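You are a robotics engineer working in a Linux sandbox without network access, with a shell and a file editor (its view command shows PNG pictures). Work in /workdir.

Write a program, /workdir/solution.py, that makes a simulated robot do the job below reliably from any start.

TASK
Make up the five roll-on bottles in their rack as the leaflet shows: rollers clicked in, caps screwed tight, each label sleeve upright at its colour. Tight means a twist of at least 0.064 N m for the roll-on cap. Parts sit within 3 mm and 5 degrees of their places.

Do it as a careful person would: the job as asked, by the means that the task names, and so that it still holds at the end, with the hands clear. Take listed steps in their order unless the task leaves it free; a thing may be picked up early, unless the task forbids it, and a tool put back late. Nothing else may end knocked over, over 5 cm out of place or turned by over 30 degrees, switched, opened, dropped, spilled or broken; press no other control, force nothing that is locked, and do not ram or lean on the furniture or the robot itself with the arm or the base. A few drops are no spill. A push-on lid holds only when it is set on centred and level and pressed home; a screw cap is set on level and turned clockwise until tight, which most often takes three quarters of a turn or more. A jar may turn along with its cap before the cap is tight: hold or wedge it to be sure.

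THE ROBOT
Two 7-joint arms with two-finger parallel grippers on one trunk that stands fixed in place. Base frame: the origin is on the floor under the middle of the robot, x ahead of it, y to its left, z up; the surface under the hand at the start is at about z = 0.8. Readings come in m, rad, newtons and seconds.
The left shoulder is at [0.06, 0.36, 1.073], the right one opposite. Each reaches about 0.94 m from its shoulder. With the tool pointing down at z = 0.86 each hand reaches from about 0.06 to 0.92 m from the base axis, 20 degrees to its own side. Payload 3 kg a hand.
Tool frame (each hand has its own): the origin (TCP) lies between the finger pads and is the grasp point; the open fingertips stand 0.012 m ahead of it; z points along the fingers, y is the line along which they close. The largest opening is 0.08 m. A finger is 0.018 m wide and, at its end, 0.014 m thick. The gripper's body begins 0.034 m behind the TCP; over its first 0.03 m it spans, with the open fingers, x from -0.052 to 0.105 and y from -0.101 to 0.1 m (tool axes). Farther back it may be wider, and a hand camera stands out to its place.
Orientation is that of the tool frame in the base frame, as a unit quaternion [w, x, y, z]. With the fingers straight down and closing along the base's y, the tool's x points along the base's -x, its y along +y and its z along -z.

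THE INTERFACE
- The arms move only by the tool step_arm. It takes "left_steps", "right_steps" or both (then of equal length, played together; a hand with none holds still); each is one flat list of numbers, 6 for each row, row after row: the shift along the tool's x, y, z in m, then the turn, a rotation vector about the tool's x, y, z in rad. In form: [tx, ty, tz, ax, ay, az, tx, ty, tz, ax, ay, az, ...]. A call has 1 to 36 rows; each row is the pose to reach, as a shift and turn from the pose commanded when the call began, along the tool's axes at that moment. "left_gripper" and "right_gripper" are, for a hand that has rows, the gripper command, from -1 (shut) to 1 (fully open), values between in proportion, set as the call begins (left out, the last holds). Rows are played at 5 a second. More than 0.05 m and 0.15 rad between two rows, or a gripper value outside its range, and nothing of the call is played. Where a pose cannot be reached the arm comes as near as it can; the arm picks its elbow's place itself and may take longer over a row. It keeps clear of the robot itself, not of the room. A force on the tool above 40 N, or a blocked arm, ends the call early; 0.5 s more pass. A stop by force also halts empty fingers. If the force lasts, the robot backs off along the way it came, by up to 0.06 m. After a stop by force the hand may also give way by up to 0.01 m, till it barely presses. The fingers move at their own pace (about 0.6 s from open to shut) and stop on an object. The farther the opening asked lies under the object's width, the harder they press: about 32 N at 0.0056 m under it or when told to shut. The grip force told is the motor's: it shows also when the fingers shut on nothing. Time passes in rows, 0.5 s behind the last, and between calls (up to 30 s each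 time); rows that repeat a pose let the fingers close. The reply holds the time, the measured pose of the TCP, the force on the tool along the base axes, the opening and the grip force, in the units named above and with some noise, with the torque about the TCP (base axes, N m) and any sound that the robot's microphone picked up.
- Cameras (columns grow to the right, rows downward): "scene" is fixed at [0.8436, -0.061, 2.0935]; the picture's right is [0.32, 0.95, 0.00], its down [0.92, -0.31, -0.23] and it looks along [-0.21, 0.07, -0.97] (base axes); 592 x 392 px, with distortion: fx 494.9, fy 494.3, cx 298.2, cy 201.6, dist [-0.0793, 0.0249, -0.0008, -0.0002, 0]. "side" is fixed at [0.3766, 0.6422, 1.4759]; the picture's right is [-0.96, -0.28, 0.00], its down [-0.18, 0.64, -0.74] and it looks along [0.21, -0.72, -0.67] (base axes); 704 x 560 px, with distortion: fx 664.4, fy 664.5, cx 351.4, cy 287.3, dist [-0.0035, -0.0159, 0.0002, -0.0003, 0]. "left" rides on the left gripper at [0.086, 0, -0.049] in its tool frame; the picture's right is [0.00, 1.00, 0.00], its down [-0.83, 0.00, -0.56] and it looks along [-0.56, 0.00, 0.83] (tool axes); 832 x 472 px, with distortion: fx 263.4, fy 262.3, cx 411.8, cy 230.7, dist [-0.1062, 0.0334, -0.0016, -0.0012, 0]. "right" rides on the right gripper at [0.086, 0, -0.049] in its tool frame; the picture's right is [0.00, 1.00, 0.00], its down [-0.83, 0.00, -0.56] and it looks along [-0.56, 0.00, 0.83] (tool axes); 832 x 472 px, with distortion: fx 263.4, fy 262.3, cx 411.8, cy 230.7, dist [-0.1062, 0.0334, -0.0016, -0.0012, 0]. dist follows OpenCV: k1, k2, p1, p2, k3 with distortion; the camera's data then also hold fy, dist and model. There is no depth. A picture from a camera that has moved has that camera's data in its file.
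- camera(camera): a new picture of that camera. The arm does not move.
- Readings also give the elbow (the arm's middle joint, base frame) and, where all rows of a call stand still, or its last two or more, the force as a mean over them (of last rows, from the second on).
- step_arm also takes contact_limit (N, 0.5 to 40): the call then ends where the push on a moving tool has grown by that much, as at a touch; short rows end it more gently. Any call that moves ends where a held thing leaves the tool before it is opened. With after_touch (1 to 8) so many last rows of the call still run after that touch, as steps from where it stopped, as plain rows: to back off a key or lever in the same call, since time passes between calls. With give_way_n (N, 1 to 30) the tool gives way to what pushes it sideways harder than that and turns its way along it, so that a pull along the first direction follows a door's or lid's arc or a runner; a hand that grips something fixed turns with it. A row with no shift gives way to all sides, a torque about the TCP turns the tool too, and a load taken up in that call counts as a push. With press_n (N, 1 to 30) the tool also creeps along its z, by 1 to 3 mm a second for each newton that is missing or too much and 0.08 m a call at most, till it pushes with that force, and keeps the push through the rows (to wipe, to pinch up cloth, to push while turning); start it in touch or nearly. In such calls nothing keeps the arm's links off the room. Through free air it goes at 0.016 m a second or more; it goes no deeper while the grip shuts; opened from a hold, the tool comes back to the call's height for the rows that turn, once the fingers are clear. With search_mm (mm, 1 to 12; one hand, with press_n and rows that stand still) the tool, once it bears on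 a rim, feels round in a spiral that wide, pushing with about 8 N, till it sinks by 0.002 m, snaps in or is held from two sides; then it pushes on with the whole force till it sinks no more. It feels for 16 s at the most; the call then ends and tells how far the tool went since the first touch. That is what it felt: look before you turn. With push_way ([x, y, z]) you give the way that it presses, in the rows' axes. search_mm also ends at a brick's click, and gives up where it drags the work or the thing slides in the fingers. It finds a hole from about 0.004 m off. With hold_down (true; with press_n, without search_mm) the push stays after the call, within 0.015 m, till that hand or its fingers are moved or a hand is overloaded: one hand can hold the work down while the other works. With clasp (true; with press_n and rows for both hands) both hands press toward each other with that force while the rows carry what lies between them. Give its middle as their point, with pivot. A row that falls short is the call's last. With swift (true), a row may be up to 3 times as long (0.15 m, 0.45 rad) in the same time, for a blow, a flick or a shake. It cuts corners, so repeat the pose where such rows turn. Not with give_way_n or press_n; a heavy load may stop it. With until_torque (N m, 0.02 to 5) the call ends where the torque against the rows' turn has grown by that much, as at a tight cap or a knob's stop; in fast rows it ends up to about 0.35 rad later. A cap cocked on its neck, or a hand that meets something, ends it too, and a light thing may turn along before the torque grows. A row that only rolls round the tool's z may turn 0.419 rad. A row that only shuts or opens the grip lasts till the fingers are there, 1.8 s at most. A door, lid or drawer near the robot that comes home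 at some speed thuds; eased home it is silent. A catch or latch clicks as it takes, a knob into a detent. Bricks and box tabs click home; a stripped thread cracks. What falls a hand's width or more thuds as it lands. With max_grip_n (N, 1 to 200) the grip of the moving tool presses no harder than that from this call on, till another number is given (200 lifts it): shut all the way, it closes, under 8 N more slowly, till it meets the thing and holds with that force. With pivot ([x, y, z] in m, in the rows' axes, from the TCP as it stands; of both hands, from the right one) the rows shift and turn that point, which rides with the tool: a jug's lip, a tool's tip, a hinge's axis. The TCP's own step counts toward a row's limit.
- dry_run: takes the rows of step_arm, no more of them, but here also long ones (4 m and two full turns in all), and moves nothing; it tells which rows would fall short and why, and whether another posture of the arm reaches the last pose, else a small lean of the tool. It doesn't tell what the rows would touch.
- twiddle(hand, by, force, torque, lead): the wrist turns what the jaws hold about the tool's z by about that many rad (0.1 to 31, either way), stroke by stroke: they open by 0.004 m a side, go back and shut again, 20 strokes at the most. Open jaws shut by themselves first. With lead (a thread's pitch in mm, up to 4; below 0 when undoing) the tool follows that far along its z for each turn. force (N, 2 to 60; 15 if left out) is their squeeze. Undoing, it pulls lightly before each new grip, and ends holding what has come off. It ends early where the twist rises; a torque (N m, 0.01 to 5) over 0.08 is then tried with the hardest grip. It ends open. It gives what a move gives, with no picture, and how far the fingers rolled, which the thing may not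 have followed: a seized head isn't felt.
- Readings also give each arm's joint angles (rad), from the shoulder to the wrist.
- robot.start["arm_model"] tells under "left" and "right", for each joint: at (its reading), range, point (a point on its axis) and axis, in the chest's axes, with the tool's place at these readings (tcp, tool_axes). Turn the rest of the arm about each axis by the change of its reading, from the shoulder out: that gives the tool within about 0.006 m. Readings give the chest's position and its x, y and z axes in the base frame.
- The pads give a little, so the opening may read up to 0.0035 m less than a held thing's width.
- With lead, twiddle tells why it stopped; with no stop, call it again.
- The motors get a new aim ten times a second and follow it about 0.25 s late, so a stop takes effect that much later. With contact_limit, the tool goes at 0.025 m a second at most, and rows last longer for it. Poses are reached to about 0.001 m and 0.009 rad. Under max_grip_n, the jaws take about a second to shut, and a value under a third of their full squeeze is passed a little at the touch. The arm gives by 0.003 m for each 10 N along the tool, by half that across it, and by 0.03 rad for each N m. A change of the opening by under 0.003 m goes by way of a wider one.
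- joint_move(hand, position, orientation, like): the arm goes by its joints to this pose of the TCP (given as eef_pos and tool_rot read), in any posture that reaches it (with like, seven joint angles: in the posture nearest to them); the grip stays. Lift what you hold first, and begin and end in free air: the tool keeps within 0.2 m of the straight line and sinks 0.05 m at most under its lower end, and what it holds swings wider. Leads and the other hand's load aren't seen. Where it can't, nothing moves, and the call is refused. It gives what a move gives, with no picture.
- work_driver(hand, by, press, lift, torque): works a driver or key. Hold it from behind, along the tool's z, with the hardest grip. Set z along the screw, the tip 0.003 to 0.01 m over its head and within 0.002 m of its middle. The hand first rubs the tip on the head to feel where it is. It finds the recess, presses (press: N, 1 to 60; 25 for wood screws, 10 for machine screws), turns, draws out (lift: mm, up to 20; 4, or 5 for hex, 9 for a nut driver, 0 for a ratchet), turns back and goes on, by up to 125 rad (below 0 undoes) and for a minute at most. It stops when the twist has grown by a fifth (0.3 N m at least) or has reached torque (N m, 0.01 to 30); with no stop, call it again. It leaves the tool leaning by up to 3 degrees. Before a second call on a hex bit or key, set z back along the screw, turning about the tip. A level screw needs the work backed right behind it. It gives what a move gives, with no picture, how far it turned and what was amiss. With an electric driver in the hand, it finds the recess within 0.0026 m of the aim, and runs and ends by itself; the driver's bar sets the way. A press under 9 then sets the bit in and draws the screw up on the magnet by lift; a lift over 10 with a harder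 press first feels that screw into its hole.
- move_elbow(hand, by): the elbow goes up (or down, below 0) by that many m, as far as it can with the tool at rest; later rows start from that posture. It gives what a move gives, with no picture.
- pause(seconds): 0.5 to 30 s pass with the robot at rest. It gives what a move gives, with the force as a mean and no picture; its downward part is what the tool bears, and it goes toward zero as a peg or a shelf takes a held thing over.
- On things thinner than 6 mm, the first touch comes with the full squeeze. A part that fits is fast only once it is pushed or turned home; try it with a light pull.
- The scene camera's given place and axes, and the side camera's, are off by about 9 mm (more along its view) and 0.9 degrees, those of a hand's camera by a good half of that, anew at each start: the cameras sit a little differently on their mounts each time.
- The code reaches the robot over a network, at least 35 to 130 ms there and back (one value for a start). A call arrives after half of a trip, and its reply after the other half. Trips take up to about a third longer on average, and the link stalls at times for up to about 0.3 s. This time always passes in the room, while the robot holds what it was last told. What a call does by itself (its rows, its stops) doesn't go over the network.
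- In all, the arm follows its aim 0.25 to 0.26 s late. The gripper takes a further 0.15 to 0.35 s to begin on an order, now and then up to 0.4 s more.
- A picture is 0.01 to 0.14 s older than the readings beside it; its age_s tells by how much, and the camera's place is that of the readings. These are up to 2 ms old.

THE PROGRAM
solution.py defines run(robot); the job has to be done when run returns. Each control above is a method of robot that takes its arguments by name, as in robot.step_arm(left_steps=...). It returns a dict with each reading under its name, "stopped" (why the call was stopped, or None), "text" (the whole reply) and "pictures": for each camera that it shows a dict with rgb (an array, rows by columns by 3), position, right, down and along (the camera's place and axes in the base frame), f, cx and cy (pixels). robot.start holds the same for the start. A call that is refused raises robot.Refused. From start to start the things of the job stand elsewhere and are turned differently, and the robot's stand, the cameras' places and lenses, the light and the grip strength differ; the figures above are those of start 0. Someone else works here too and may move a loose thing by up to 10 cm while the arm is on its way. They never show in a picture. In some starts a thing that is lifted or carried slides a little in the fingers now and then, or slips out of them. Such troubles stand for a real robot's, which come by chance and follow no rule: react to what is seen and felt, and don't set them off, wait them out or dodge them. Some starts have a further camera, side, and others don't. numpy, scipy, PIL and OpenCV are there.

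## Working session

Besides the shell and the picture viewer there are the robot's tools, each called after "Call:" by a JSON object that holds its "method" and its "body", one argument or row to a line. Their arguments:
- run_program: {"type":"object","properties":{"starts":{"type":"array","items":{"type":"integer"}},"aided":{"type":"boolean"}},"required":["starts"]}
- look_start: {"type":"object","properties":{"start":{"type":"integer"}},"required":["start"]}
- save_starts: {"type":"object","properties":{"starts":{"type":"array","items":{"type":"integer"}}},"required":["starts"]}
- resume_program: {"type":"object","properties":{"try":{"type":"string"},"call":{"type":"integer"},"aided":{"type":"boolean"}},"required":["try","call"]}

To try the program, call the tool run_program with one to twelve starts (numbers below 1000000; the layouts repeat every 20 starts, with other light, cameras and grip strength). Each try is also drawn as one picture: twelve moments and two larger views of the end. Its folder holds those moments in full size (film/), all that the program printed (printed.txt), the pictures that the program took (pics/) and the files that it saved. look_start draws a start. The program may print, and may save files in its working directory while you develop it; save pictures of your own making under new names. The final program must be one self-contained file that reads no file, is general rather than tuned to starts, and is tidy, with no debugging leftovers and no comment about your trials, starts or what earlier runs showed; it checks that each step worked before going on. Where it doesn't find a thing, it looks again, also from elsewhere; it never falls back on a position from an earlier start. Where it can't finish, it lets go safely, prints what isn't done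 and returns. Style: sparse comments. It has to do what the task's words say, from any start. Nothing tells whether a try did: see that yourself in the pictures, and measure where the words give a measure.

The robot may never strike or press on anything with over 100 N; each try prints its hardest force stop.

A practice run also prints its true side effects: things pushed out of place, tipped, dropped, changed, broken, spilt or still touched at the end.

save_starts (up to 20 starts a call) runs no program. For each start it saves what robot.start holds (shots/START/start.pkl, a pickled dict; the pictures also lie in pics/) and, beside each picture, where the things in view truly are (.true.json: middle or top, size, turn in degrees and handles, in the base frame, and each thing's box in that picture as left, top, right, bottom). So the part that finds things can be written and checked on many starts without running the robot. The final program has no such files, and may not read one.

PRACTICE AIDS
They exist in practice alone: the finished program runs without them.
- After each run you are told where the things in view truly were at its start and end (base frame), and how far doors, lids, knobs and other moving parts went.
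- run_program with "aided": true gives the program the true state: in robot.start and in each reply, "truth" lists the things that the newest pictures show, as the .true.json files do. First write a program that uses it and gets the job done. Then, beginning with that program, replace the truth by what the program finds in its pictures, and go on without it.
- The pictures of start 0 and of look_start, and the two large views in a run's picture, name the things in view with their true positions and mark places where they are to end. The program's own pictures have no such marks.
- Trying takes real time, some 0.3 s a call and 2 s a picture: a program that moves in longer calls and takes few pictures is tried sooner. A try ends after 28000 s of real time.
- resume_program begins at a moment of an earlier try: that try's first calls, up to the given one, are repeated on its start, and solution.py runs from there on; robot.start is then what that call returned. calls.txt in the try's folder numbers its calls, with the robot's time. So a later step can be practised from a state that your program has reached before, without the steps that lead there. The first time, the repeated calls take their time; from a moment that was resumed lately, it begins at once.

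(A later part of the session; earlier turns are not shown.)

```bash
cd /workdir && cat src/a_head.py src/b_view.py src/c_rack.py
```

```text
"""Make up five roll-on bottles in their rack: bottles, rollers, caps, then label sleeves."""
from collections import Counter
from contextlib import suppress
from dataclasses import dataclass, field
from itertools import product

import cv2
import numpy as np
from scipy.ndimage import gaussian_filter1d
from scipy.optimize import least_squares, linear_sum_assignment
from scipy.spatial import cKDTree
from scipy.spatial.transform import Rotation

MM = 1e-3
TABLE_ABOUT = 0.8
UP = np.array([0.0, 0.0, 1.0])
TOOL_DOWN = np.diag([-1.0, 1.0, -1.0])
CAMERA_PLACE = np.array([0.086, 0.0, -0.049])
CAMERA_AXES = np.array([[0, 1, 0], [-0.8269, 0, -0.5624], [-0.5624, 0, 0.8269]]).T
TIP, WIDE = 12 * MM, 80 * MM
WRIST_BACK, WRIST_ASIDE, WRIST_TURN, STRETCH = 0.207, 0.088, 2.55, 0.708

RACK_HALF = np.array([130, 33]) * MM
RACK_HEIGHT = 28 * MM
HOLE_PITCH, HOLE_ROW, HOLE_RADIUS = 50 * MM, 8 * MM, 12.6 * MM
LABEL_ROW, LABEL_HALF = -21 * MM, np.array([22.1, 9.0]) * MM
LEAFLET_HALF_WIDTH, LEAFLET_SLOPE, CLUTTER_HEIGHT = 0.23, 0.35, 13 * MM

# The steps in the leaflet's order, with the height of each part's foot over the table once it is in place.
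SEATS = {"bottle": 8 * MM, "roller": 68 * MM, "cap": 64 * MM, "sleeve": 28 * MM}
MOUTHS = {"bottle": 28 * MM, "roller": 76 * MM, "cap": 92 * MM, "sleeve": 96 * MM}
RELEASE_SHORT = {"bottle": [0, 8 * MM], "roller": [1 * MM], "cap": [7 * MM], "sleeve": [16 * MM, 30 * MM, 45 * MM]}
# Middle and half width of the hue in degrees, and least saturation.
HUES = {"purple": (283, 28, 0.2), "green": (112, 35, 0.2), "yellow": (51, 8, 0.55), "pink": (354, 13, 0.2),
        "blue": (205, 28, 0.2)}
CAP_GRIP, CAP_TRAVEL, CAP_LEAD, CAP_TORQUE = 26 * MM, 7 * MM, 3 * MM / (2 * np.pi), 0.11
AMPLE_ROOM, PATIENCE = 12 * MM, 7
SLANTS = (0, 0.2, -0.2, 0.35, -0.35, 0.55, -0.55)
NUDGES = np.array([[0, 0, 0], [1, 0, 0], [-1, 0, 0], [0, 1, 0], [0, -1, 0]]) * 0.7 * MM
# Distance ahead, height over the table and outward yaw of the hand in successive surveys.
SWEEPS = [(0.57, 0.19, 0), (0.65, 0.17, 0.4), (0.53, 0.16, -0.3)]
# Shift from the middle of the rack's top, yaw and lean.
CALIBRATION_VIEWS = [([-0.04, 0.07, 0.1], 1.1, 0), ([-0.04, 0.05, 0.1], -0.6, 0), ([-0.06, 0, 0.12], 0, -0.35),
                     ([-0.04, -0.07, 0.1], -1.1, 0), ([-0.03, -0.06, 0.09], 0.3, 0)]


def unit(v):
    return v / np.maximum(np.linalg.norm(v, axis=-1, keepdims=True), 1e-12)


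def ramp(x, zero, one):
    return np.clip((x - zero) / (one - zero), 0, 1)


def wrap(angle):
    return (angle + np.pi) % (2 * np.pi) - np.pi


def spin(yaw):
    return Rotation.from_euler("z", yaw).as_matrix()


def turned(vector):
    return Rotation.from_rotvec(vector).as_matrix()


def apart(a, b):
    return np.linalg.norm(np.asarray(a)[..., :2] - np.asarray(b)[..., :2], axis=-1)


def at(point, z):
    return np.array([point[0], point[1], z])


def grid(low, high, step, z):
    x, y = np.meshgrid(np.arange(low[0], high[0] + 1e-9, step), np.arange(low[1], high[1] + 1e-9, step),
                       indexing="ij")
    return np.dstack([x, y, np.full(x.shape, z)])


class View:
    """A picture from a hand camera; mount holds the six corrections to that camera's given pose."""

    def __init__(self, picture, offset, mount, gap):
        self.rgb = np.ascontiguousarray(picture["rgb"], np.uint8)
        self.focal = np.array([picture["f"], picture.get("fy", picture["f"])])
        self.middle = np.array([picture["cx"], picture["cy"]])
        self.dist = np.array(picture.get("dist", np.zeros(5)), float)
        u, _, vt = np.linalg.svd(np.array([picture["right"], picture["down"], picture["along"]]).T)
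        self.given = np.array(picture["position"]) + offset, u @ vt
        self.mount, self.gap = mount, gap
        self.maps = {}

    def pose(self, mount=None):
        mount = self.mount if mount is None else mount
        place, axes = self.given
        return place + axes @ mount[:3], axes @ turned(mount[3:])

    @property
    def eye(self):
        return self.pose()[0]

    def project(self, points, mount=None):
        place, axes = self.pose(mount)
        local = (points - place) @ axes
        depth = np.maximum(local[..., 2], 1e-3)
        x, y = local[..., 0] / depth, local[..., 1] / depth
        k1, k2, p1, p2, k3 = self.dist
        r = np.minimum(x * x + y * y, 5.0)
        gain = 1 + r * (k1 + r * (k2 + r * k3))
        bent = [x * gain + 2 * p1 * x * y + p2 * (r + 2 * x * x), y * gain + p1 * (r + 2 * y * y) + 2 * p2 * x * y]
        return np.stack(bent, -1) * self.focal + self.middle

    def sample(self, name, pixels):
        if name not in self.maps:
            self.maps[name] = self.draw(name)
        flat = np.clip(pixels, -9, 9999).reshape(-1, 2).astype(np.float32)
        block = np.pad(flat, ((0, 1024 - len(flat) % 1024), (0, 0))).reshape(-1, 1024, 2)
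        image = self.maps[name]
        values = cv2.remap(image, block, None, cv2.INTER_CUBIC if name == "rgb" else cv2.INTER_LINEAR)
        values = values.reshape(-1, *image.shape[2:])[:len(flat)].reshape(*pixels.shape[:-1], *image.shape[2:])
        return values / np.float32(1 if name == "rgb" else 255)

    def draw(self, name):
        if name == "rgb":
            return self.rgb
        if name == "detail":
            shade = 255 * np.log(self.rgb.mean(2, dtype=np.float32) + 20)
            return cv2.GaussianBlur(shade, (0, 0), 1.5) - cv2.GaussianBlur(shade, (0, 0), 8)
        return (255 * (self.free_of_gripper() if name == "free" else likeness(self.rgb, name))).astype(np.uint8)

    def free_of_gripper(self):
        place, axes = self.given
        tool = axes @ CAMERA_AXES.T
        mask = np.zeros(self.rgb.shape[:2], np.float32)
        palm = self.project(place + tool @ ([0.022, 0, -0.032] - CAMERA_PLACE))
        mask[4:min(int(palm[1]), len(mask) - 4), 4:-4] = 1
        for side in (-1, 1):
            for section in ([(2, 14), (17, 14), (2, -10), (21, -10)], [(3, -8), (21, -5), (33, -20), (33, -40), (8, -40)]):
                corners = np.array([[x * MM, side * (self.gap / 2 + y * MM), z * MM] for y, z in section for x in (-12, 12)])
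                hull = cv2.convexHull(self.project(place + (corners - CAMERA_PLACE) @ tool.T).round().astype(np.int32))
                cv2.fillConvexPoly(mask, hull, 0)
        return mask

    def shows(self, points, parts=()):
        """Which points lie in the picture, hidden neither by the gripper nor by the given parts."""
        seen = self.sample("free", self.project(points)) > 0.5
        for part in parts:
            seen &= ~part.hides(self.eye, points)
        return seen

    def across(self, points, tangents, outward):
        """Pixels of contour points and the outward normals of the contour there."""
        pixels = self.project(points)
        along = unit(self.project(points + tangents * 1e-4) - pixels)
        normals = np.stack([-along[..., 1], along[..., 0]], -1)
        sign = ((self.project(points + outward * 1e-4) - pixels) * normals).sum(-1, keepdims=True)
        return pixels, np.where(sign < 0, -normals, normals)

    def edges(self, pixels, normals, reach, brighter=False):
        """The strongest nearby edge along each normal: its pixel and whether there is one."""
        steps = np.arange(-reach - 2, reach + 2.01, 0.25)
        colours = self.sample("rgb", pixels[:, None] + steps[:, None] * normals[:, None])
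        slope = gaussian_filter1d(colours, 2.5, axis=1, order=1) * 4
        strength = slope.mean(2) if brighter else np.sqrt((slope ** 2).mean(2))
        inner = strength[:, 8:-8]
        peaks = (inner >= strength[:, 7:-9]) & (inner >= strength[:, 9:-7])
        best = (inner * peaks * np.exp(-(steps[8:-8] / reach) ** 2)).argmax(1) + 8
        before, peak, after = (strength[np.arange(len(best)), best + k] for k in (-1, 0, 1))
        shift = steps[best] + 0.25 * np.clip(0.5 * (before - after) / (before - 2 * peak + after - 1e-6), -1, 1)
        return pixels + shift[:, None] * normals, (peak > 2.5) & (peak >= before) & (peak >= after)


def likeness(rgb, name):
    """How much each pixel looks like the named material, from 0 to 1."""
    hue, saturation, value = cv2.split(cv2.cvtColor(rgb.astype(np.float32) / 255, cv2.COLOR_RGB2HSV))

    def relative(channel):
        small = cv2.resize(channel, None, fx=1 / 8, fy=1 / 8, interpolation=cv2.INTER_AREA)
        around = cv2.medianBlur((small * 255).astype(np.uint8), 15)
        return channel * 255 / (cv2.resize(around, channel.shape[::-1]) + 1.0)

    if name in HUES:
        middle, width, vivid = HUES[name]
        like = ramp(abs((hue - middle + 180) % 360 - 180), 1.4 * width, 0.8 * width) * \
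            ramp(saturation - 0.15 * (value > 0.97), vivid - 0.12, vivid)
    elif name == "roller":
        like = np.maximum(ramp(relative(saturation), 0.8, 0.55), ramp(saturation, 0.35, 0.25)) * ramp(value, 0.2, 0.35)
    elif name == "bottle":
        like = np.maximum(ramp(value, 0.7, 0.5), ramp(relative(value), 0.85, 0.65))
        like *= ramp(saturation, 0.55, 0.72) * ramp(abs(hue - 13), 20, 13)
    elif name == "cap":
        like = np.maximum(ramp(value, 0.45, 0.3), ramp(relative(value), 0.7, 0.5))
        like *= np.maximum(ramp(saturation, 0.9, 0.75), ramp(value, 0.14, 0.08))
    elif name == "grey":
        like = ramp(value, 0.65, 0.5) * np.maximum(ramp(saturation, 0.55, 0.4), ramp(value, 0.14, 0.08))
    else:
        like = ramp(value, 0.6, 0.4)
    return like.astype(np.float32)


def rack_contours():
    """Edge points of the holes and labels on the rack's top, their normals toward the brighter side, their hole."""
    rows = []
    for hole in range(5):
        x = (hole - 2) * HOLE_PITCH
        for angle in np.arange(20) * np.pi / 10:
            c, s = np.cos(angle), np.sin(angle)
            rows.append([x + HOLE_RADIUS * c, HOLE_ROW + HOLE_RADIUS * s, 0, c, s, 0, hole])
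        for side in (-1, 1):
            for t in np.linspace(-0.88, 0.88, 12):
                rows.append([x + t * LABEL_HALF[0], LABEL_ROW + side * LABEL_HALF[1], 0.35 * MM, 0, -side, 0, -1])
            for t in (-0.8, -0.65, -0.5, 0.5, 0.65, 0.8):
                rows.append([x + side * LABEL_HALF[0], LABEL_ROW + t * LABEL_HALF[1], 0.35 * MM, -side, 0, 0, -1])
    rows = np.array(rows)
    return rows[:, :3], rows[:, 3:6], rows[:, 6]


RACK_POINTS, RACK_NORMALS, RACK_POINT_HOLE = rack_contours()
LABEL_SPOTS = np.array([[[(hole - 2) * HOLE_PITCH + x * MM, LABEL_ROW + y * MM, 0]
                         for x in (-17, 0, 17) for y in (-5.5, 5.5)] for hole in range(5)])
BODY_SPOTS = np.array([[x * HOLE_PITCH / 2, y * MM, 0] for x in range(-5, 6) for y in (-4, 10, 24)])


@dataclass
class Rack:
    top: np.ndarray
    yaw: float

    def world(self, local):
        return self.top + np.asarray(local) @ spin(self.yaw).T

    def hole(self, index):
        return self.world([(index - 2) * HOLE_PITCH, HOLE_ROW, 0])

    def surface(self):
        return self.world(grid(-RACK_HALF, RACK_HALF, 6.5 * MM, 0).reshape(-1, 3))

    def flipped(self):
        return Rack(self.world([0, 2 * LABEL_ROW, 0]), wrap(self.yaw + np.pi))

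    def distance(self, points):
        local = (np.asarray(points) - self.top) @ spin(self.yaw)
        return np.linalg.norm(np.maximum(abs(local[..., :2]) - RACK_HALF, 0), axis=-1)


def mean_likeness(views, name, points, parts=()):
    """Likeness at the points, averaged over the last axis and over the views that show them."""
    total = weight = 0
    for view in views:
        seen = view.shows(points, parts)
        total = total + (view.sample(name, view.project(points)) * seen).sum(-1)
        weight = weight + seen.sum(-1)
    return total / (weight + 0.5)


def label_colours(views, rack):
    scores = np.array([mean_likeness(views, name, rack.world(LABEL_SPOTS)) for name in HUES]).T
    return [list(HUES)[k] for k in linear_sum_assignment(-scores)[1]]


def search_rack(views, z):
    """The pose at which five labels of five colours lie beside a dark bar."""
    spots = grid((0.3, -0.7), (1.0, 0.7), 3 * MM, z).reshape(-1, 1, 3)
    marks = np.max([mean_likeness(views, name, spots) for name in ("purple", "blue")], 0)
    seeds = spots[np.argsort(-marks)[:min(400, (marks > 0.25).sum())], 0]
    best, found = 0.2, None
    for yaw in np.radians(np.arange(0, 360, 3)) if len(seeds) else ():
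        labels = LABEL_SPOTS @ spin(yaw).T
        tops = (seeds[:, None] - labels.mean(1)).reshape(-1, 3)
        dark = mean_likeness(views, "dark", tops[:, None] + BODY_SPOTS @ spin(yaw).T)
        tops, dark = tops[dark > 0.5], dark[dark > 0.5]
        if len(tops):
            score = dark * np.mean([mean_likeness(views, name, tops[:, None, None] + labels).max(1) for name in HUES], 0)
            if score.max() > best:
                best, found = score.max(), Rack(tops[score.argmax()], yaw)
    if found is None:
        return None
    return max(found, found.flipped(), key=lambda rack: sum(align_rack(view, rack)[1] for view in views))


def rack_edges(view, rack, reach, parts):
    points, normals = rack.world(RACK_POINTS), RACK_NORMALS @ spin(rack.yaw).T
    pixels, across = view.across(points, np.cross(normals, UP), normals)
    found, good = view.edges(pixels, across, reach, brighter=True)
    seen = view.shows(points, parts)
    return found, across, good & seen, seen.sum()


def align_rack(view, rack, parts=(), span=12 * MM):
    """Slide and turn the rack to where its edges meet the most contrast."""
    seen = view.shows(rack.world(RACK_POINTS), parts)
    shifts = grid((-span, -span), (span, span), 1.2 * MM, 0).reshape(-1, 1, 3)
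    best, found = 0, rack
    for yaw in rack.yaw + np.radians(np.arange(-4, 4.1, 1)) if seen.any() else ():
        points, normals = Rack(rack.top, yaw).world(RACK_POINTS[seen]), RACK_NORMALS[seen] @ spin(yaw).T
        across = view.across(points, np.cross(normals, UP), normals)[1]
        pixels = view.project(points + shifts)
        step = (view.sample("rgb", pixels + 1.5 * across) - view.sample("rgb", pixels - 1.5 * across)).mean(-1)
        score = np.clip(step, -15, 40).sum(1)
        if score.max() > best:
            best, found = score.max(), Rack(rack.top + shifts[score.argmax(), 0], yaw)
    return found, best


def fit_rack(view, rack, parts=()):
    """The rack's exact pose near the given one, or None if it is not there."""
    rack = align_rack(view, rack, parts)[0]
    for reach in (3, 2, 1.5):
        found, across, good, seen = rack_edges(view, rack, reach, parts)
        if good.sum() < 25:
            return None

        def errors(x):
            moved = Rack(rack.top + at(x, 0) * MM, rack.yaw + x[2] / 100)
            return np.r_[((view.project(moved.world(RACK_POINTS)) - found) * across).sum(1)[good] + x[3], x[3]]

        fit = least_squares(errors, np.zeros(4), loss="cauchy", f_scale=0.3)
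        rack = Rack(rack.top + at(fit.x, 0) * MM, rack.yaw + fit.x[2] / 100)
    return rack if (abs(fit.fun) < 0.6).sum() > 0.55 * seen else None


def calibrate(views, rack):
    """Fit the camera's mount to views of the rack; gives the rack, or None if the views do not agree."""
    racks = [align_rack(view, rack, span=18 * MM)[0] for view in views]
    z, x = rack.top[2], np.r_[views[0].mount, rack.top[:2], rack.yaw, 0, 0]
    for reach in (5, 4, 3, 2, 1.5):
        edges = [rack_edges(view, guess, reach, ()) for view, guess in zip(views, racks)]

        def errors(x):
            points = Rack(at(x[6:], z), x[8]).world(RACK_POINTS)
            swell = np.where(RACK_POINT_HOLE < 0, x[9], x[10])
            return [(((view.project(points, x[:6]) - found) * across).sum(1) + swell)[good]
                    for view, (found, across, good, _) in zip(views, edges)]

        x = least_squares(lambda x: np.concatenate(errors(x) + [x[:6] * 30, x[9:]]), x, loss="cauchy",
                          f_scale=reach / 5, x_scale=np.r_[np.full(9, MM), 1, 1]).x
        views[0].mount[:] = x[:6]
        racks = [Rack(at(x[6:], z), x[8])] * len(views)
    agree = [(abs(error) < 0.6).sum() / max(edge[3], 60) for error, edge in zip(errors(x), edges)]
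    return racks[0] if min(agree) > 0.55 else None
```

```bash
cd /workdir && cat src/d_parts.py src/e_hand.py
```

```text
class Shape:
    """A solid of revolution: outline and rims as (radius, height) in mm, grip height, usual share of visible edges."""

    def __init__(self, outline, rims, grip, agreement):
        self.outline, self.rims = np.array(outline) * MM, np.array(rims) * MM
        self.radius, self.height = self.outline.max(0)
        self.grip, self.agreement = grip * MM, agreement
        flank = []
        for low, high in zip(self.outline, self.outline[1:]):
            count = int(round(np.linalg.norm(high - low) / self.height * 14))
            flank += [[*(low + (high - low) * (k + 0.5) / count), *unit(high - low)] for k in range(count)]
        self.flank = np.array(flank)

    def radius_at(self, height):
        return np.interp(height, self.outline[:, 1], self.outline[:, 0])


SLEEVE = Shape([(14.5, 0), (14.5, 26)], [(14.5, 0), (14.5, 26), (12.5, 26)], grip=24, agreement=0.8)
SHAPES = {
    "bottle": Shape([(10.6, 0), (12, 1.5), (12, 51.6), (9.5, 57), (9.5, 68)], [(11.4, 1), (12, 51.6), (7.3, 68)],
                    grip=48, agreement=0.66),
    "roller": Shape([(5.1, 0), (6.3, 2), (6.3, 7.9), (7.8, 8), (7.8, 17.4), (6.5, 20.7), (4.5, 21.1), (4, 22),
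                     (3.3, 22.8), (2.4, 23.4), (0.9, 24)], [(5.1, 0), (7.8, 8), (4.9, 20.7)], grip=20.5, agreement=0.77),
    "cap": Shape([(11.8, 0), (12, 30.5), (10.5, 32)], [(11.8, 0), (12, 30.5), (10.5, 32)], grip=24, agreement=0.8),
    **{colour: SLEEVE for colour in HUES},
}
FREEDOM = np.diag([MM] * 3 + [0.05] * 3)


@dataclass(eq=False)
class Part:
    kind: str
    foot: np.ndarray
    axis: np.ndarray = field(default_factory=UP.copy)

    @property
    def shape(self):
        return SHAPES[self.kind]

    @property
    def name(self):
        return f"{self.kind} sleeve" if self.kind in HUES else self.kind

    @property
    def standing(self):
        return abs(self.axis[2]) > 0.9

    @property
    def middle(self):
        return self.along(self.shape.height / 2)

    def along(self, height):
        return self.foot + self.axis * height

    def moved(self, shift, turn=(0, 0, 0)):
        axis = turned(turn) @ self.axis
        return Part(self.kind, self.middle + shift - axis * self.shape.height / 2, axis)

    def distance(self, points):
        offset = points - self.foot
        height = offset @ self.axis
        radial = np.linalg.norm(offset - height[..., None] * self.axis, axis=-1) - self.shape.radius_at(height)
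        return np.maximum(radial, np.maximum(-height, height - self.shape.height))

    def overlaps(self, other):
        return self.distance(np.vstack([other.surface(), other.middle])).min() < -3 * MM

    def hides(self, eye, points, margin=1.5 * MM):
        rays = unit(points - eye)
        nearest = rays @ (self.middle - eye)
        size = np.hypot(self.shape.height / 2, self.shape.radius) + margin
        close = np.sum((self.middle - eye) ** 2) - nearest ** 2 < size ** 2
        depths = np.minimum(nearest[close, None] + np.linspace(-size, size, 30),
                            np.linalg.norm(points[close] - eye, axis=-1, keepdims=True))
        close[close] = (self.distance(eye + rays[close, None] * depths[..., None]) < margin).any(-1)
        return close

    def around(self, eye, angles):
        """Directions square to the axis, at the given angles from the side that faces the eye."""
        side = unit(np.cross(self.axis, eye - self.foot))[..., None, :]
        return np.cos(angles)[:, None] * np.cross(side, self.axis) + np.sin(angles)[:, None] * side

    def surface(self):
        radial = self.around(self.foot + [0.3, 0.2, 1], np.arange(12) * np.pi / 6)
        heights = np.linspace(0, self.shape.height - MM, int(self.shape.height / (12 * MM)) + 2)
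        return np.vstack([self.along(z + MM) + self.shape.radius_at(z) * radial for z in heights])

    def contour(self, eye):
        """Points of the edges seen from the eye, with their tangents and outward directions."""
        above = (eye - self.foot) @ self.axis
        away = np.linalg.norm(eye - self.along(above))
        r, z, dr, dz = self.shape.flank.T
        cosine = (r + dr / dz * (above - z)) / away
        r, z, dr, dz = np.tile(self.shape.flank[abs(cosine) < 1], (2, 1)).T[..., None]
        radial = self.around(eye, np.outer([-1, 1], np.arccos(cosine[abs(cosine) < 1])).ravel())
        edges = [(self.along(z) + r * radial, dr * radial + dz * self.axis, dz * radial - dr * self.axis)]
        radial = self.around(eye, np.arange(20) * np.pi / 10)
        edges += [(self.along(z) + r * radial, np.cross(self.axis, radial), radial) for r, z in self.shape.rims]
        points, tangents, outward = map(np.concatenate, zip(*edges))
        seen = ~self.hides(eye, points, -0.3 * MM)
        return points[seen], tangents[seen], outward[seen]

    def patches(self, eye):
        """Points on the side that faces the eye, and points just beside the part."""
        heights = np.repeat([0.25, 0.5, 0.75, 0.95], 4) * self.shape.height
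        radii = self.shape.radius_at(heights)[:, None]
        core = self.foot[..., None, :] + heights[:, None] * self.axis
        return (core + (radii - 1.2 * MM) * self.around(eye, np.tile([-0.9, -0.3, 0.3, 0.9], 4)),
                core[..., ::2, :] + (self.shape.radius + 6 * MM) * self.around(eye, np.tile([-1.57, 1.57], 4)))


def colour_match(views, part, others=()):
    """How much the part's place, and the place beside it, have the part's colour."""
    total, weight = [0, 0], [0, 0]
    for view in views:
        for k, points in enumerate(part.patches(view.eye)):
            seen = view.shows(points, others)
            total[k] = total[k] + (view.sample(part.kind, view.project(points)) * seen).sum(-1)
            weight[k] = weight[k] + seen.sum(-1)
    return total[0] / (weight[0] + 1), total[1] / (weight[1] + 1)


def visible_contours(views, part, others):
    for view in views:
        points, tangents, outward = part.contour(view.eye)
        seen = view.shows(points, others)
        if seen.mean() > 0.25:
            yield view, points[seen], *view.across(points[seen], tangents[seen], outward[seen])


def alignments(views, part, shifts, others, count):
    """The part shifted to the few places where its edges meet the most contrast, each with its score."""
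    contrast = [np.zeros((len(shifts), 1))]
    for view, points, _, across in visible_contours(views, part, others):
        pixels = view.project(points + shifts[:, None])
        step = view.sample("rgb", pixels + 1.2 * across) - view.sample("rgb", pixels - 1.2 * across)
        contrast.append(np.sqrt(np.minimum(np.linalg.norm(step, axis=-1), 90)))
    colour = colour_match(views, Part(part.kind, part.foot + shifts, part.axis))[0]
    score = np.hstack(contrast).mean(1) * (0.5 + colour)
    for _ in range(count):
        best = shifts[score.argmax()]
        yield score.max(), part.moved(best)
        score[np.linalg.norm(shifts - best, axis=1) < 2.5 * MM] = 0


def fit_part(views, part, freedom, others=()):
    """Fit the part's edges; each row of freedom is an allowed shift and turn. A true match scores about 1."""
    for reach in (3, 2, 1.5):
        edges = [(view, points, across, *view.edges(pixels, across, reach))
                 for view, points, pixels, across in visible_contours(views, part, others)]
        if sum(edge[4].sum() for edge in edges) < 10:
            return part, 0.0

        def errors(x):
            change = x[:-1] @ freedom
            turn, middle = turned(change[3:]), part.middle
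            return np.concatenate([
                ((view.project((points - middle) @ turn.T + middle + change[:3]) - found) * across).sum(1)[good] + x[-1]
                for view, points, across, found, good in edges] + [x[:-1] * 0.05, x[-1:] * 2])

        fit = least_squares(errors, np.zeros(len(freedom) + 1), loss="cauchy", f_scale=reach / 4, max_nfev=15)
        part = part.moved(*np.split(fit.x[:-1] @ freedom, 2))
    return part, (abs(fit.fun[:-len(fit.x)]) < 0.7).sum() / sum(len(edge[1]) for edge in edges) / part.shape.agreement


def best_fit(views, part, shifts, turns, freedom, others=(), count=3):
    """The best match among the part's present pose and the most promising of the shifted and turned ones."""
    guesses = [guess for turn in turns for guess in alignments(views, part.moved(0, turn), shifts, others, count)]
    fits = []
    for guess in [part] * (count > 1) + [guess for _, guess in sorted(guesses, key=lambda pair: -pair[0])[:count]]:
        found, agreement = fit_part(views, guess, freedom, others)
        inside, beside = colour_match(views, found, others)
        fits.append((found, agreement * ramp(inside - 0.5 * beside, 0.05, 0.3)))
    return max(fits, key=lambda fit: fit[1] - 0.12 * ramp(np.linalg.norm(fit[0].foot - part.foot), MM, 3 * MM))


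def locate(views, part, others=(), span=9 * MM, count=3):
    """The part's exact place on the table near the given one, and how well it matches there."""
    shifts = grid((-span, -span), (span, span), span / 7, 0).reshape(-1, 3)
    turns, freedom = ((0,), FREEDOM[:2]) if part.standing else ((-0.15, 0, 0.15), FREEDOM[[0, 1, 5]])
    return best_fit(views, part, shifts, np.outer(turns, UP), freedom, others, count)


def locate_slid(views, part, tool):
    """The pose of a part that may have slid down between the pads of a tool with these axes."""
    shifts = np.outer(np.arange(-14, 3, 0.5) * MM, UP)
    return best_fit(views, part, shifts, np.zeros((1, 3)), np.array([FREEDOM[2], tool[:, 1] @ FREEDOM[:3]]), count=6)


def locate_swung(views, part, tool):
    """The pose of a part that may have shifted and swung any way between the pads."""
    shifts = grid((-14 * MM, -14 * MM), (14 * MM, 14 * MM), MM, 0).reshape(-1, 3)[:, [0, 2, 1]] @ tool.T
    turns = np.outer(np.linspace(-0.6, 0.6, 17), tool[:, 1])
    return best_fit(views, part, shifts, turns, np.vstack([FREEDOM[:3], tool[:, 1] @ FREEDOM[3:]]))


def candidates(views, kind, spots, axes, count, others):
    """The likeliest places of a part, by colour, among spots on the table."""
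    shape, scores, poses = SHAPES[kind], [], []
    for axis in axes:
        middles = spots + UP * (shape.height / 2 if abs(axis[2]) > 0.5 else shape.radius)
        inside, beside = colour_match(views, Part(kind, middles - axis * shape.height / 2, axis), others)
        scores.append(inside - 0.8 * beside)
        poses.append(middles - axis * shape.height / 2)
    scores = np.array(scores)
    for _ in range(count):
        if not scores.size or scores.max() < 0.2:
            break
        way, spot = np.unravel_index(scores.argmax(), scores.shape)
        yield Part(kind, poses[way][spot], axes[way])
        scores[np.ix_(np.array(axes) @ axes[way] > 0.5, apart(spots, spots[spot]) < 18 * MM)] = 0


class Setback(Exception):
    """A step did not go as planned."""


def required(found, complaint):
    if not found:
        raise Setback(complaint)
    return found


@dataclass
class Pose:
    """A place of the TCP; lean tips the fingers away from the camera's side."""
    place: np.ndarray
    yaw: float = 0.0
    lean: float = 0.0

    @property
    def axes(self):
        return Rotation.from_euler("ZY", [self.yaw, -self.lean]).as_matrix() @ TOOL_DOWN

    def shifted(self, shift):
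        return Pose(self.place + shift, self.yaw, self.lean)

    def at_height(self, z):
        return Pose(at(self.place, z), self.yaw, self.lean)

    def way_to(self, goal, step, turn):
        shift, yaw, lean = goal.place - self.place, goal.yaw - self.yaw, goal.lean - self.lean
        count = int(max(np.linalg.norm(shift) / step, np.hypot(yaw, lean) / turn)) + 1
        return [Pose(self.place + shift * t, self.yaw + yaw * t, self.lean + lean * t)
                for t in np.arange(1, count + 1) / count]

    def to_world(self, part):
        return Part(part.kind, self.place + self.axes @ part.foot, self.axes @ part.axis)

    def to_tool(self, part):
        return Part(part.kind, (part.foot - self.place) @ self.axes, part.axis @ self.axes)


def opening(kind):
    return 2 * SHAPES[kind].radius + 7 * MM


class Hand:
    def __init__(self, robot, name):
        self.robot, self.name, self.side = robot, name, 1 if name == "left" else -1
        start = robot.start
        self.shoulder = np.add(start["chest position"], start["arm_model"][name]["point"][0])
        self.home = Pose(self.shoulder + [0.36, 0.06 * self.side, 0])
        self.mount, self.offsets, self.load, self.sounds = np.zeros(6), [], None, ""
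        self.read(start)

    def read(self, reply):
        self.place = np.array(reply[f"{self.name}_eef_pos"])
        self.axes = Rotation.from_quat(np.roll(reply[f"{self.name}_tool_rot"], -1)).as_matrix()
        self.gap = reply[f"{self.name}_finger_gap"]
        self.force = np.array(reply[f"{self.name}_contact_force"])  #DEV
        self.sounds += str(reply.get("heard", ""))

    def easiest_yaw(self, place):
        away = place - self.shoulder
        return np.arctan2(away[1], away[0]) - self.side * np.pi / 4

    def unwound(self, pose):
        middle = self.easiest_yaw(pose.place)
        return Pose(pose.place, middle + wrap(pose.yaw - middle), pose.lean)

    @property
    def pose(self):
        yaw = np.arctan2(-self.axes[0, 1], self.axes[1, 1])
        return self.unwound(Pose(self.place, yaw, np.arctan2(-self.axes[2, 0], -self.axes[2, 2])))

    @property
    def carried(self):
        return self.pose.to_world(self.load)

    def reaches(self, pose, spare=0.0):
        along = pose.axes[:, 2]
        arm = pose.place - WRIST_BACK * along - self.shoulder
        stretch = np.hypot(arm @ along, np.linalg.norm(np.cross(arm, along)) - WRIST_ASIDE)
        return 0.25 < stretch < STRETCH - spare and abs(pose.yaw - self.easiest_yaw(pose.place)) < WRIST_TURN

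    def works_at(self, pose, spare=0.0):
        return self.reaches(pose, spare) and self.reaches(pose.at_height(TABLE_ABOUT + 0.16), spare - 5 * MM)

    def within_reach(self, pose):
        while not self.reaches(pose, 0.01) and apart(pose.place, self.shoulder) > 0.5:
            pose = pose.shifted(unit(at(self.shoulder - pose.place, 0)) * 5 * MM)
        return pose

    def rows(self, poses):
        return [np.r_[(pose.place - self.place) @ self.axes, Rotation.from_matrix(self.axes.T @ pose.axes).as_rotvec()]
                for pose in poses]

    def play(self, rows, gap=None, **options):
        options[f"{self.name}_steps"] = np.ravel(rows).tolist()
        if gap is not None:
            options[f"{self.name}_gripper"] = float(np.clip(2 * gap / WIDE - 1, -1, 1))
        try:
            reply = self.robot.step_arm(**options)
        except self.robot.Refused as refusal:
            raise Setback(f"a move was refused: {refusal}") from refusal
        self.read(reply)
        DEV.call(self, reply, options)  #DEV
        self.check_grip()
        return reply["stopped"]

    def follow(self, poses, gap=None, **options):
        """Go through the poses; tells why the arm stopped early, if it did."""
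        for first in range(0, len(poses), 20):
            stopped = self.play(self.rows(poses[first:first + 20]), gap, **options)
            if stopped:
                return stopped
        return None

    def go(self, *goals, gap=None):
        poses = [self.pose]
        for goal in goals:
            poses += poses[-1].way_to(goal, 0.025 if self.load else 0.04, 0.13) + [goal]
        stopped = self.follow(poses[1:], gap)
        if not stopped and 5 * MM < np.linalg.norm(self.place - goals[-1].place) < 0.03:
            stopped = self.follow([goals[-1]] * 2)
        if stopped or np.linalg.norm(self.place - goals[-1].place) > 8 * MM:
            raise Setback(f"the {self.name} arm stopped short: {stopped}")

    def settle(self, goal, within=0.25 * MM):
        for _ in range(5):
            if apart(self.place, goal.place) < within:
                break
            self.follow([goal] * 2)

    def lower(self, goal, force=3.0, step=3 * MM):
        """Go down gently; tells whether something was touched."""
        return bool(self.follow(self.pose.way_to(goal, step, 0.05), contact_limit=force))

    def grip(self, gap):
        self.play(np.zeros((4, 6)), gap)

    def release(self):
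        kind, self.load = self.load.kind, None
        self.grip(opening(kind))

    def track_load(self, view):
        """Note how far the load has slid down between the pads; tells whether it was recognised there."""
        found, match = locate_slid([view], self.carried, self.axes)
        slide = (found.foot - self.carried.foot)[2]
        DEV.log('held', found.kind, slide * 1e3, match, self.gap * 1e3)  #DEV
        if match > 0.55 and abs(slide) > 1.5 * MM:
            self.load = self.pose.to_tool(self.carried.moved(UP * slide))
        return match > 0.45

    def check_grip(self):
        if self.load and self.gap < self.load.shape.radius:
            name, self.load = self.load.name, None
            raise Setback(f"the {name} is not in the fingers")

    def look(self):
        picture = self.robot.camera(camera=self.name)["pictures"][self.name]
        self.offsets.append(self.place + self.axes @ CAMERA_PLACE - picture["position"])
        DEV.picture(self, picture)  #DEV
        return View(picture, np.mean(self.offsets, 0), self.mount, self.gap)


def gripper_boxes(gap):
    """Middles and half sizes, in the tool frame, of the fingers, palm, side block, camera, its strut and the wrist."""
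    face = gap / 2 / MM
    finger = [(-9, 9, face, face + 14.5, -5, 12), (-10, 10, face, face + 17.5, -9, -5),
              (-10, 10, face, face + 21, -14, -9), (-11, 11, face + 3, face + 26, -34, -14)]
    boxes = finger + [(x0, x1, -y1, -y0, z0, z1) for x0, x1, y0, y1, z0, z1 in finger] + [
        (-20, 20, -102, 102, -107, -34), (-52, -20, -17, 17, -80, -44), (75, 97, -13, 13, -60, -46),
        (70, 108, -13, 13, -80, -60), (20, 70, -8, 8, -92, -62), (-48, 48, -90, 90, -260, -107)]
    boxes = np.reshape(boxes, (-1, 3, 2)) * MM
    return boxes.mean(2), np.diff(boxes)[..., 0] / 2


def clearance(pose, gap, obstacles, table):
    """The least distance of the gripper from the obstacle points; negative if it would meet the table."""
    middles, halves = gripper_boxes(gap)
    axes = pose.axes
    if (pose.place[2] + middles @ axes[2] - halves @ abs(axes[2])).min() < table + 0.5 * MM:
        return -1.0
    local = (obstacles[apart(obstacles, pose.place) < 0.14 + 0.25 * abs(pose.lean)] - pose.place) @ axes
    return np.sqrt((np.maximum(abs(local[:, None] - middles) - halves, 0) ** 2).sum(-1).min(initial=1))


def poses_holding(load, goal):
    """The poses of the tool that bring a part held like this to the goal."""
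    slant = np.arctan2(-load.axis[0], -load.axis[2])
    if abs(goal.axis[2]) > 0.5:
        ways = [(yaw, slant if goal.axis[2] > 0 else wrap(slant + np.pi)) for yaw in np.radians(np.arange(-180, 180, 6))]
    else:
        heading = np.arctan2(goal.axis[1], goal.axis[0])
        ways = [(heading, wrap(slant - np.pi / 2)), (heading + np.pi, wrap(slant + np.pi / 2))]
    poses = [Pose(goal.foot, yaw, lean) for yaw, lean in ways if abs(lean) < 1]
    return [pose.shifted(-pose.axes @ load.foot) for pose in poses]
```

```bash
cd /workdir && cat src/f_bench.py
```

```text
@dataclass
class Leaflet:
    foot: np.ndarray
    yaw: float

    def surface(self, half_width, height, step):
        y, z, _ = grid((-half_width, 0), (half_width, height), step, 0).reshape(-1, 3).T
        return self.foot[..., None, :] + np.c_[z * LEAFLET_SLOPE, y, z] @ spin(self.yaw).T

    def distance(self, point):
        return (self.foot - point) @ spin(self.yaw)[:, 0]

    def covers(self, points):
        local = (points - self.foot) @ spin(self.yaw)
        return (local[..., 0] > -5 * MM) & (abs(local[..., 1]) < LEAFLET_HALF_WIDTH)


def fit_leaflet(views, rack):
    """The leaning plane behind the rack on which the views show the same print."""
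    feet = rack.top - UP * RACK_HEIGHT + np.outer(np.arange(0.035, 0.2, 1.5 * MM), [1, 0, 0])
    fits = []
    for yaw in np.radians(np.arange(-4, 5)):
        points = Leaflet(feet, yaw).surface(0.17, 0.2, 0.008)
        seen = np.array([view.shows(points) for view in views])
        detail = np.array([view.sample("detail", view.project(points)) for view in views]) * seen
        energy = (detail ** 2).sum(0)
        match = (detail.sum(0) ** 2 - energy).sum(1) / ((energy * (seen.sum(0) - 1)).sum(1) + 1e-6)
        fits.append((match.max(), Leaflet(feet[match.argmax()], yaw)))
    return max(fits, key=lambda fit: fit[0])[1]


def nearest(views, point, count):
    return sorted(views, key=lambda view: np.linalg.norm(view.eye - point))[:count]


def in_plain_view(view, part, others):
    return view.shows(part.patches(view.eye)[0], others).mean() > 0.8


class Bench:
    """What is known of the things on the table."""

    def __init__(self, rack, views):
        self.rack, self.table = rack, rack.top[2] - RACK_HEIGHT
        self.colours, self.leaflet = label_colours(views, rack), fit_leaflet(views, rack)
        self.placed, self.finished = [[] for _ in range(5)], set()
        self.loose, self.bumps, self.clutter, self.ground = [], [], np.zeros((0, 3)), np.zeros((0, 3))

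    def seated(self, step, hole, rack=None):
        foot = at((rack or self.rack).hole(hole), self.table + SEATS[step])
        return Part(self.colours[hole] if step == "sleeve" else step, foot)

    def parts(self, but=None, full_rack=None):
        """All parts but those at the given one's place, with a full rack in place of the real one if given."""
        racked = [self.seated(step, hole, full_rack) for hole in range(5)
                  for step in (SEATS if full_rack else self.placed[hole])]
        return [part for part in self.loose + racked if but is None or apart(part.middle, but.middle) > 8 * MM]

    def obstacles(self, but=None, full_rack=None):
        fixed = [(full_rack or self.rack).surface(), self.leaflet.surface(LEAFLET_HALF_WIDTH, 0.3, 0.012), self.clutter]
        return np.vstack(fixed + self.bumps + [part.surface() for part in self.parts(but, full_rack)])

    def note_placed(self, step, hole):
        self.placed[hole].append(step)
        self.finished.discard((step, hole))

    def is_done(self, step, hole):
        return step in self.placed[hole] and (step, hole) in self.finished

    def seat_match(self, views, step, hole):
        """How well the views show the part in its seat; NaN if they do not show the seat."""
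        seat = self.seated(step, hole)
        others = self.parts(seat)
        views = nearest([view for view in views if in_plain_view(view, seat, others)], seat.foot, 3)
        return fit_part(views, seat, FREEDOM[:2], others)[1] * colour_match(views, seat, others)[0] if views else np.nan

    def missing(self):
        kinds = [part.kind for part in self.parts()]
        return [kind for kind in SHAPES for _ in range((1 if kind in HUES else 5) - kinds.count(kind))]

    def find_rack(self, views):
        """Update the rack's pose, searching afresh if it has been moved; tells whether it was found."""
        def fitted(guess):
            fits = (fit_rack(view, guess, self.parts()) for view in nearest(views, guess.top, 3)) if guess else ()
            return next(filter(None, fits), None)

        rack = fitted(self.rack) or fitted(search_rack(views, self.rack.top[2]))
        DEV.log('rack', rack and (rack.top - self.rack.top) * 1e3, rack and np.degrees(rack.yaw - self.rack.yaw))  #DEV
        self.rack = rack or self.rack
        return rack is not None

    def review_rack(self, views):
        """Note parts that have left the rack, and missing ones that have fallen into their seat."""
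        for hole, steps in enumerate(self.placed):
            while steps and self.seat_match(views, steps[-1], hole) < 0.17:
                DEV.log('LEFT RACK', hole, steps)  #DEV
                steps.pop()
            for step in list(SEATS)[len(steps):][:1]:
                if self.seated(step, hole).kind in self.missing() and self.seat_match(views, step, hole) > 0.5:
                    DEV.log('FELL IN', hole, step)  #DEV
                    self.note_placed(step, hole)

    def find_parts(self, views):
        spots = grid((0.4, -0.6), (0.92, 0.62), 4 * MM, self.table).reshape(-1, 3)
        spots = spots[(self.rack.distance(spots) > 4 * MM) & ~self.leaflet.covers(spots)]
        shown = [part for part in self.loose if any(in_plain_view(view, part, self.parts(part)) for view in views)]
        self.loose = [part for part in self.loose if part not in shown]
        self.add_parts(views, shown, 0.7)
        for least in (0.85, 0.7):
            self.add_parts(views, self.guess_parts(views, spots, [UP]), least)
        self.find_clutter(views, spots + UP * CLUTTER_HEIGHT)
        self.ground = np.vstack([self.ground, self.rack.surface()] + [part.surface() for part in self.loose])

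    def find_clutter(self, views, tops):
        tops = tops[mean_likeness(views, "grey", tops[:, None], self.parts()) > 0.7]
        for part in self.loose:
            tops = tops[part.distance(tops) > 6 * MM]
        self.clutter = (tops + grid((-3 * MM, -3 * MM), (3 * MM, 3 * MM), 6 * MM, 0)[:, :, None]).reshape(-1, 3)

    def guess_parts(self, views, spots, axes):
        for kind, count in Counter(self.missing()).items():
            shape = SHAPES[kind]
            tall = shape.height if axes[0][2] else 2 * shape.radius
            front = [[-0.7 * shape.radius, 0, z * tall] for z in (0.3, 0.8)]
            likely = spots[mean_likeness(views, kind, spots[:, None] + front, self.parts()) > 0.2]
            yield from candidates(views, kind, likely, axes, 4 + 2 * count, self.parts())

    def add_parts(self, views, guesses, least):
        found = [locate(nearest(views, part.foot, 4), part, self.parts(), count=1) for part in guesses]
        for part, match in sorted(found, key=lambda pair: -pair[1]):
            if match > 0.45 and part.kind in self.missing() and not any(other.overlaps(part) for other in self.parts()):
                part, match = locate(nearest(views, part.foot, 4), part, self.parts(), 3 * MM, 1)
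                DEV.log('found', part.kind, part.foot * 1e3, part.axis, least, match)  #DEV
                if match > least:
                    self.loose.append(part)

    def disturbed(self, view, near):
        """Whether a part that should be in plain view has gone from its place."""
        for part in self.loose:
            others = self.parts(part)
            if apart(part.foot, near) < 0.17 and in_plain_view(view, part, others):
                if colour_match([view], part, others)[0] < 0.1:
                    DEV.log('GONE', part.kind, part.foot * 1e3)  #DEV
                    return True
        return False

    def free_spots(self, near):
        """Empty places among the things on the table, the roomiest and nearest first."""
        hull = cv2.convexHull(self.ground[:, :2].astype(np.float32))
        spots = grid(self.ground.min(0), self.ground.max(0), 0.01, self.table).reshape(-1, 3)
        spots = spots[[cv2.pointPolygonTest(hull, tuple(spot[:2]), True) > 0.01 for spot in spots]]
        obstacles = self.obstacles()
        room = cKDTree(obstacles[:, :2]).query(spots[:, :2])[0]
        worth = np.minimum(room, 0.04) - 0.05 * apart(spots, near)
        return [spots[k] for k in np.argsort(-worth) if room[k] > 0.02]
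```

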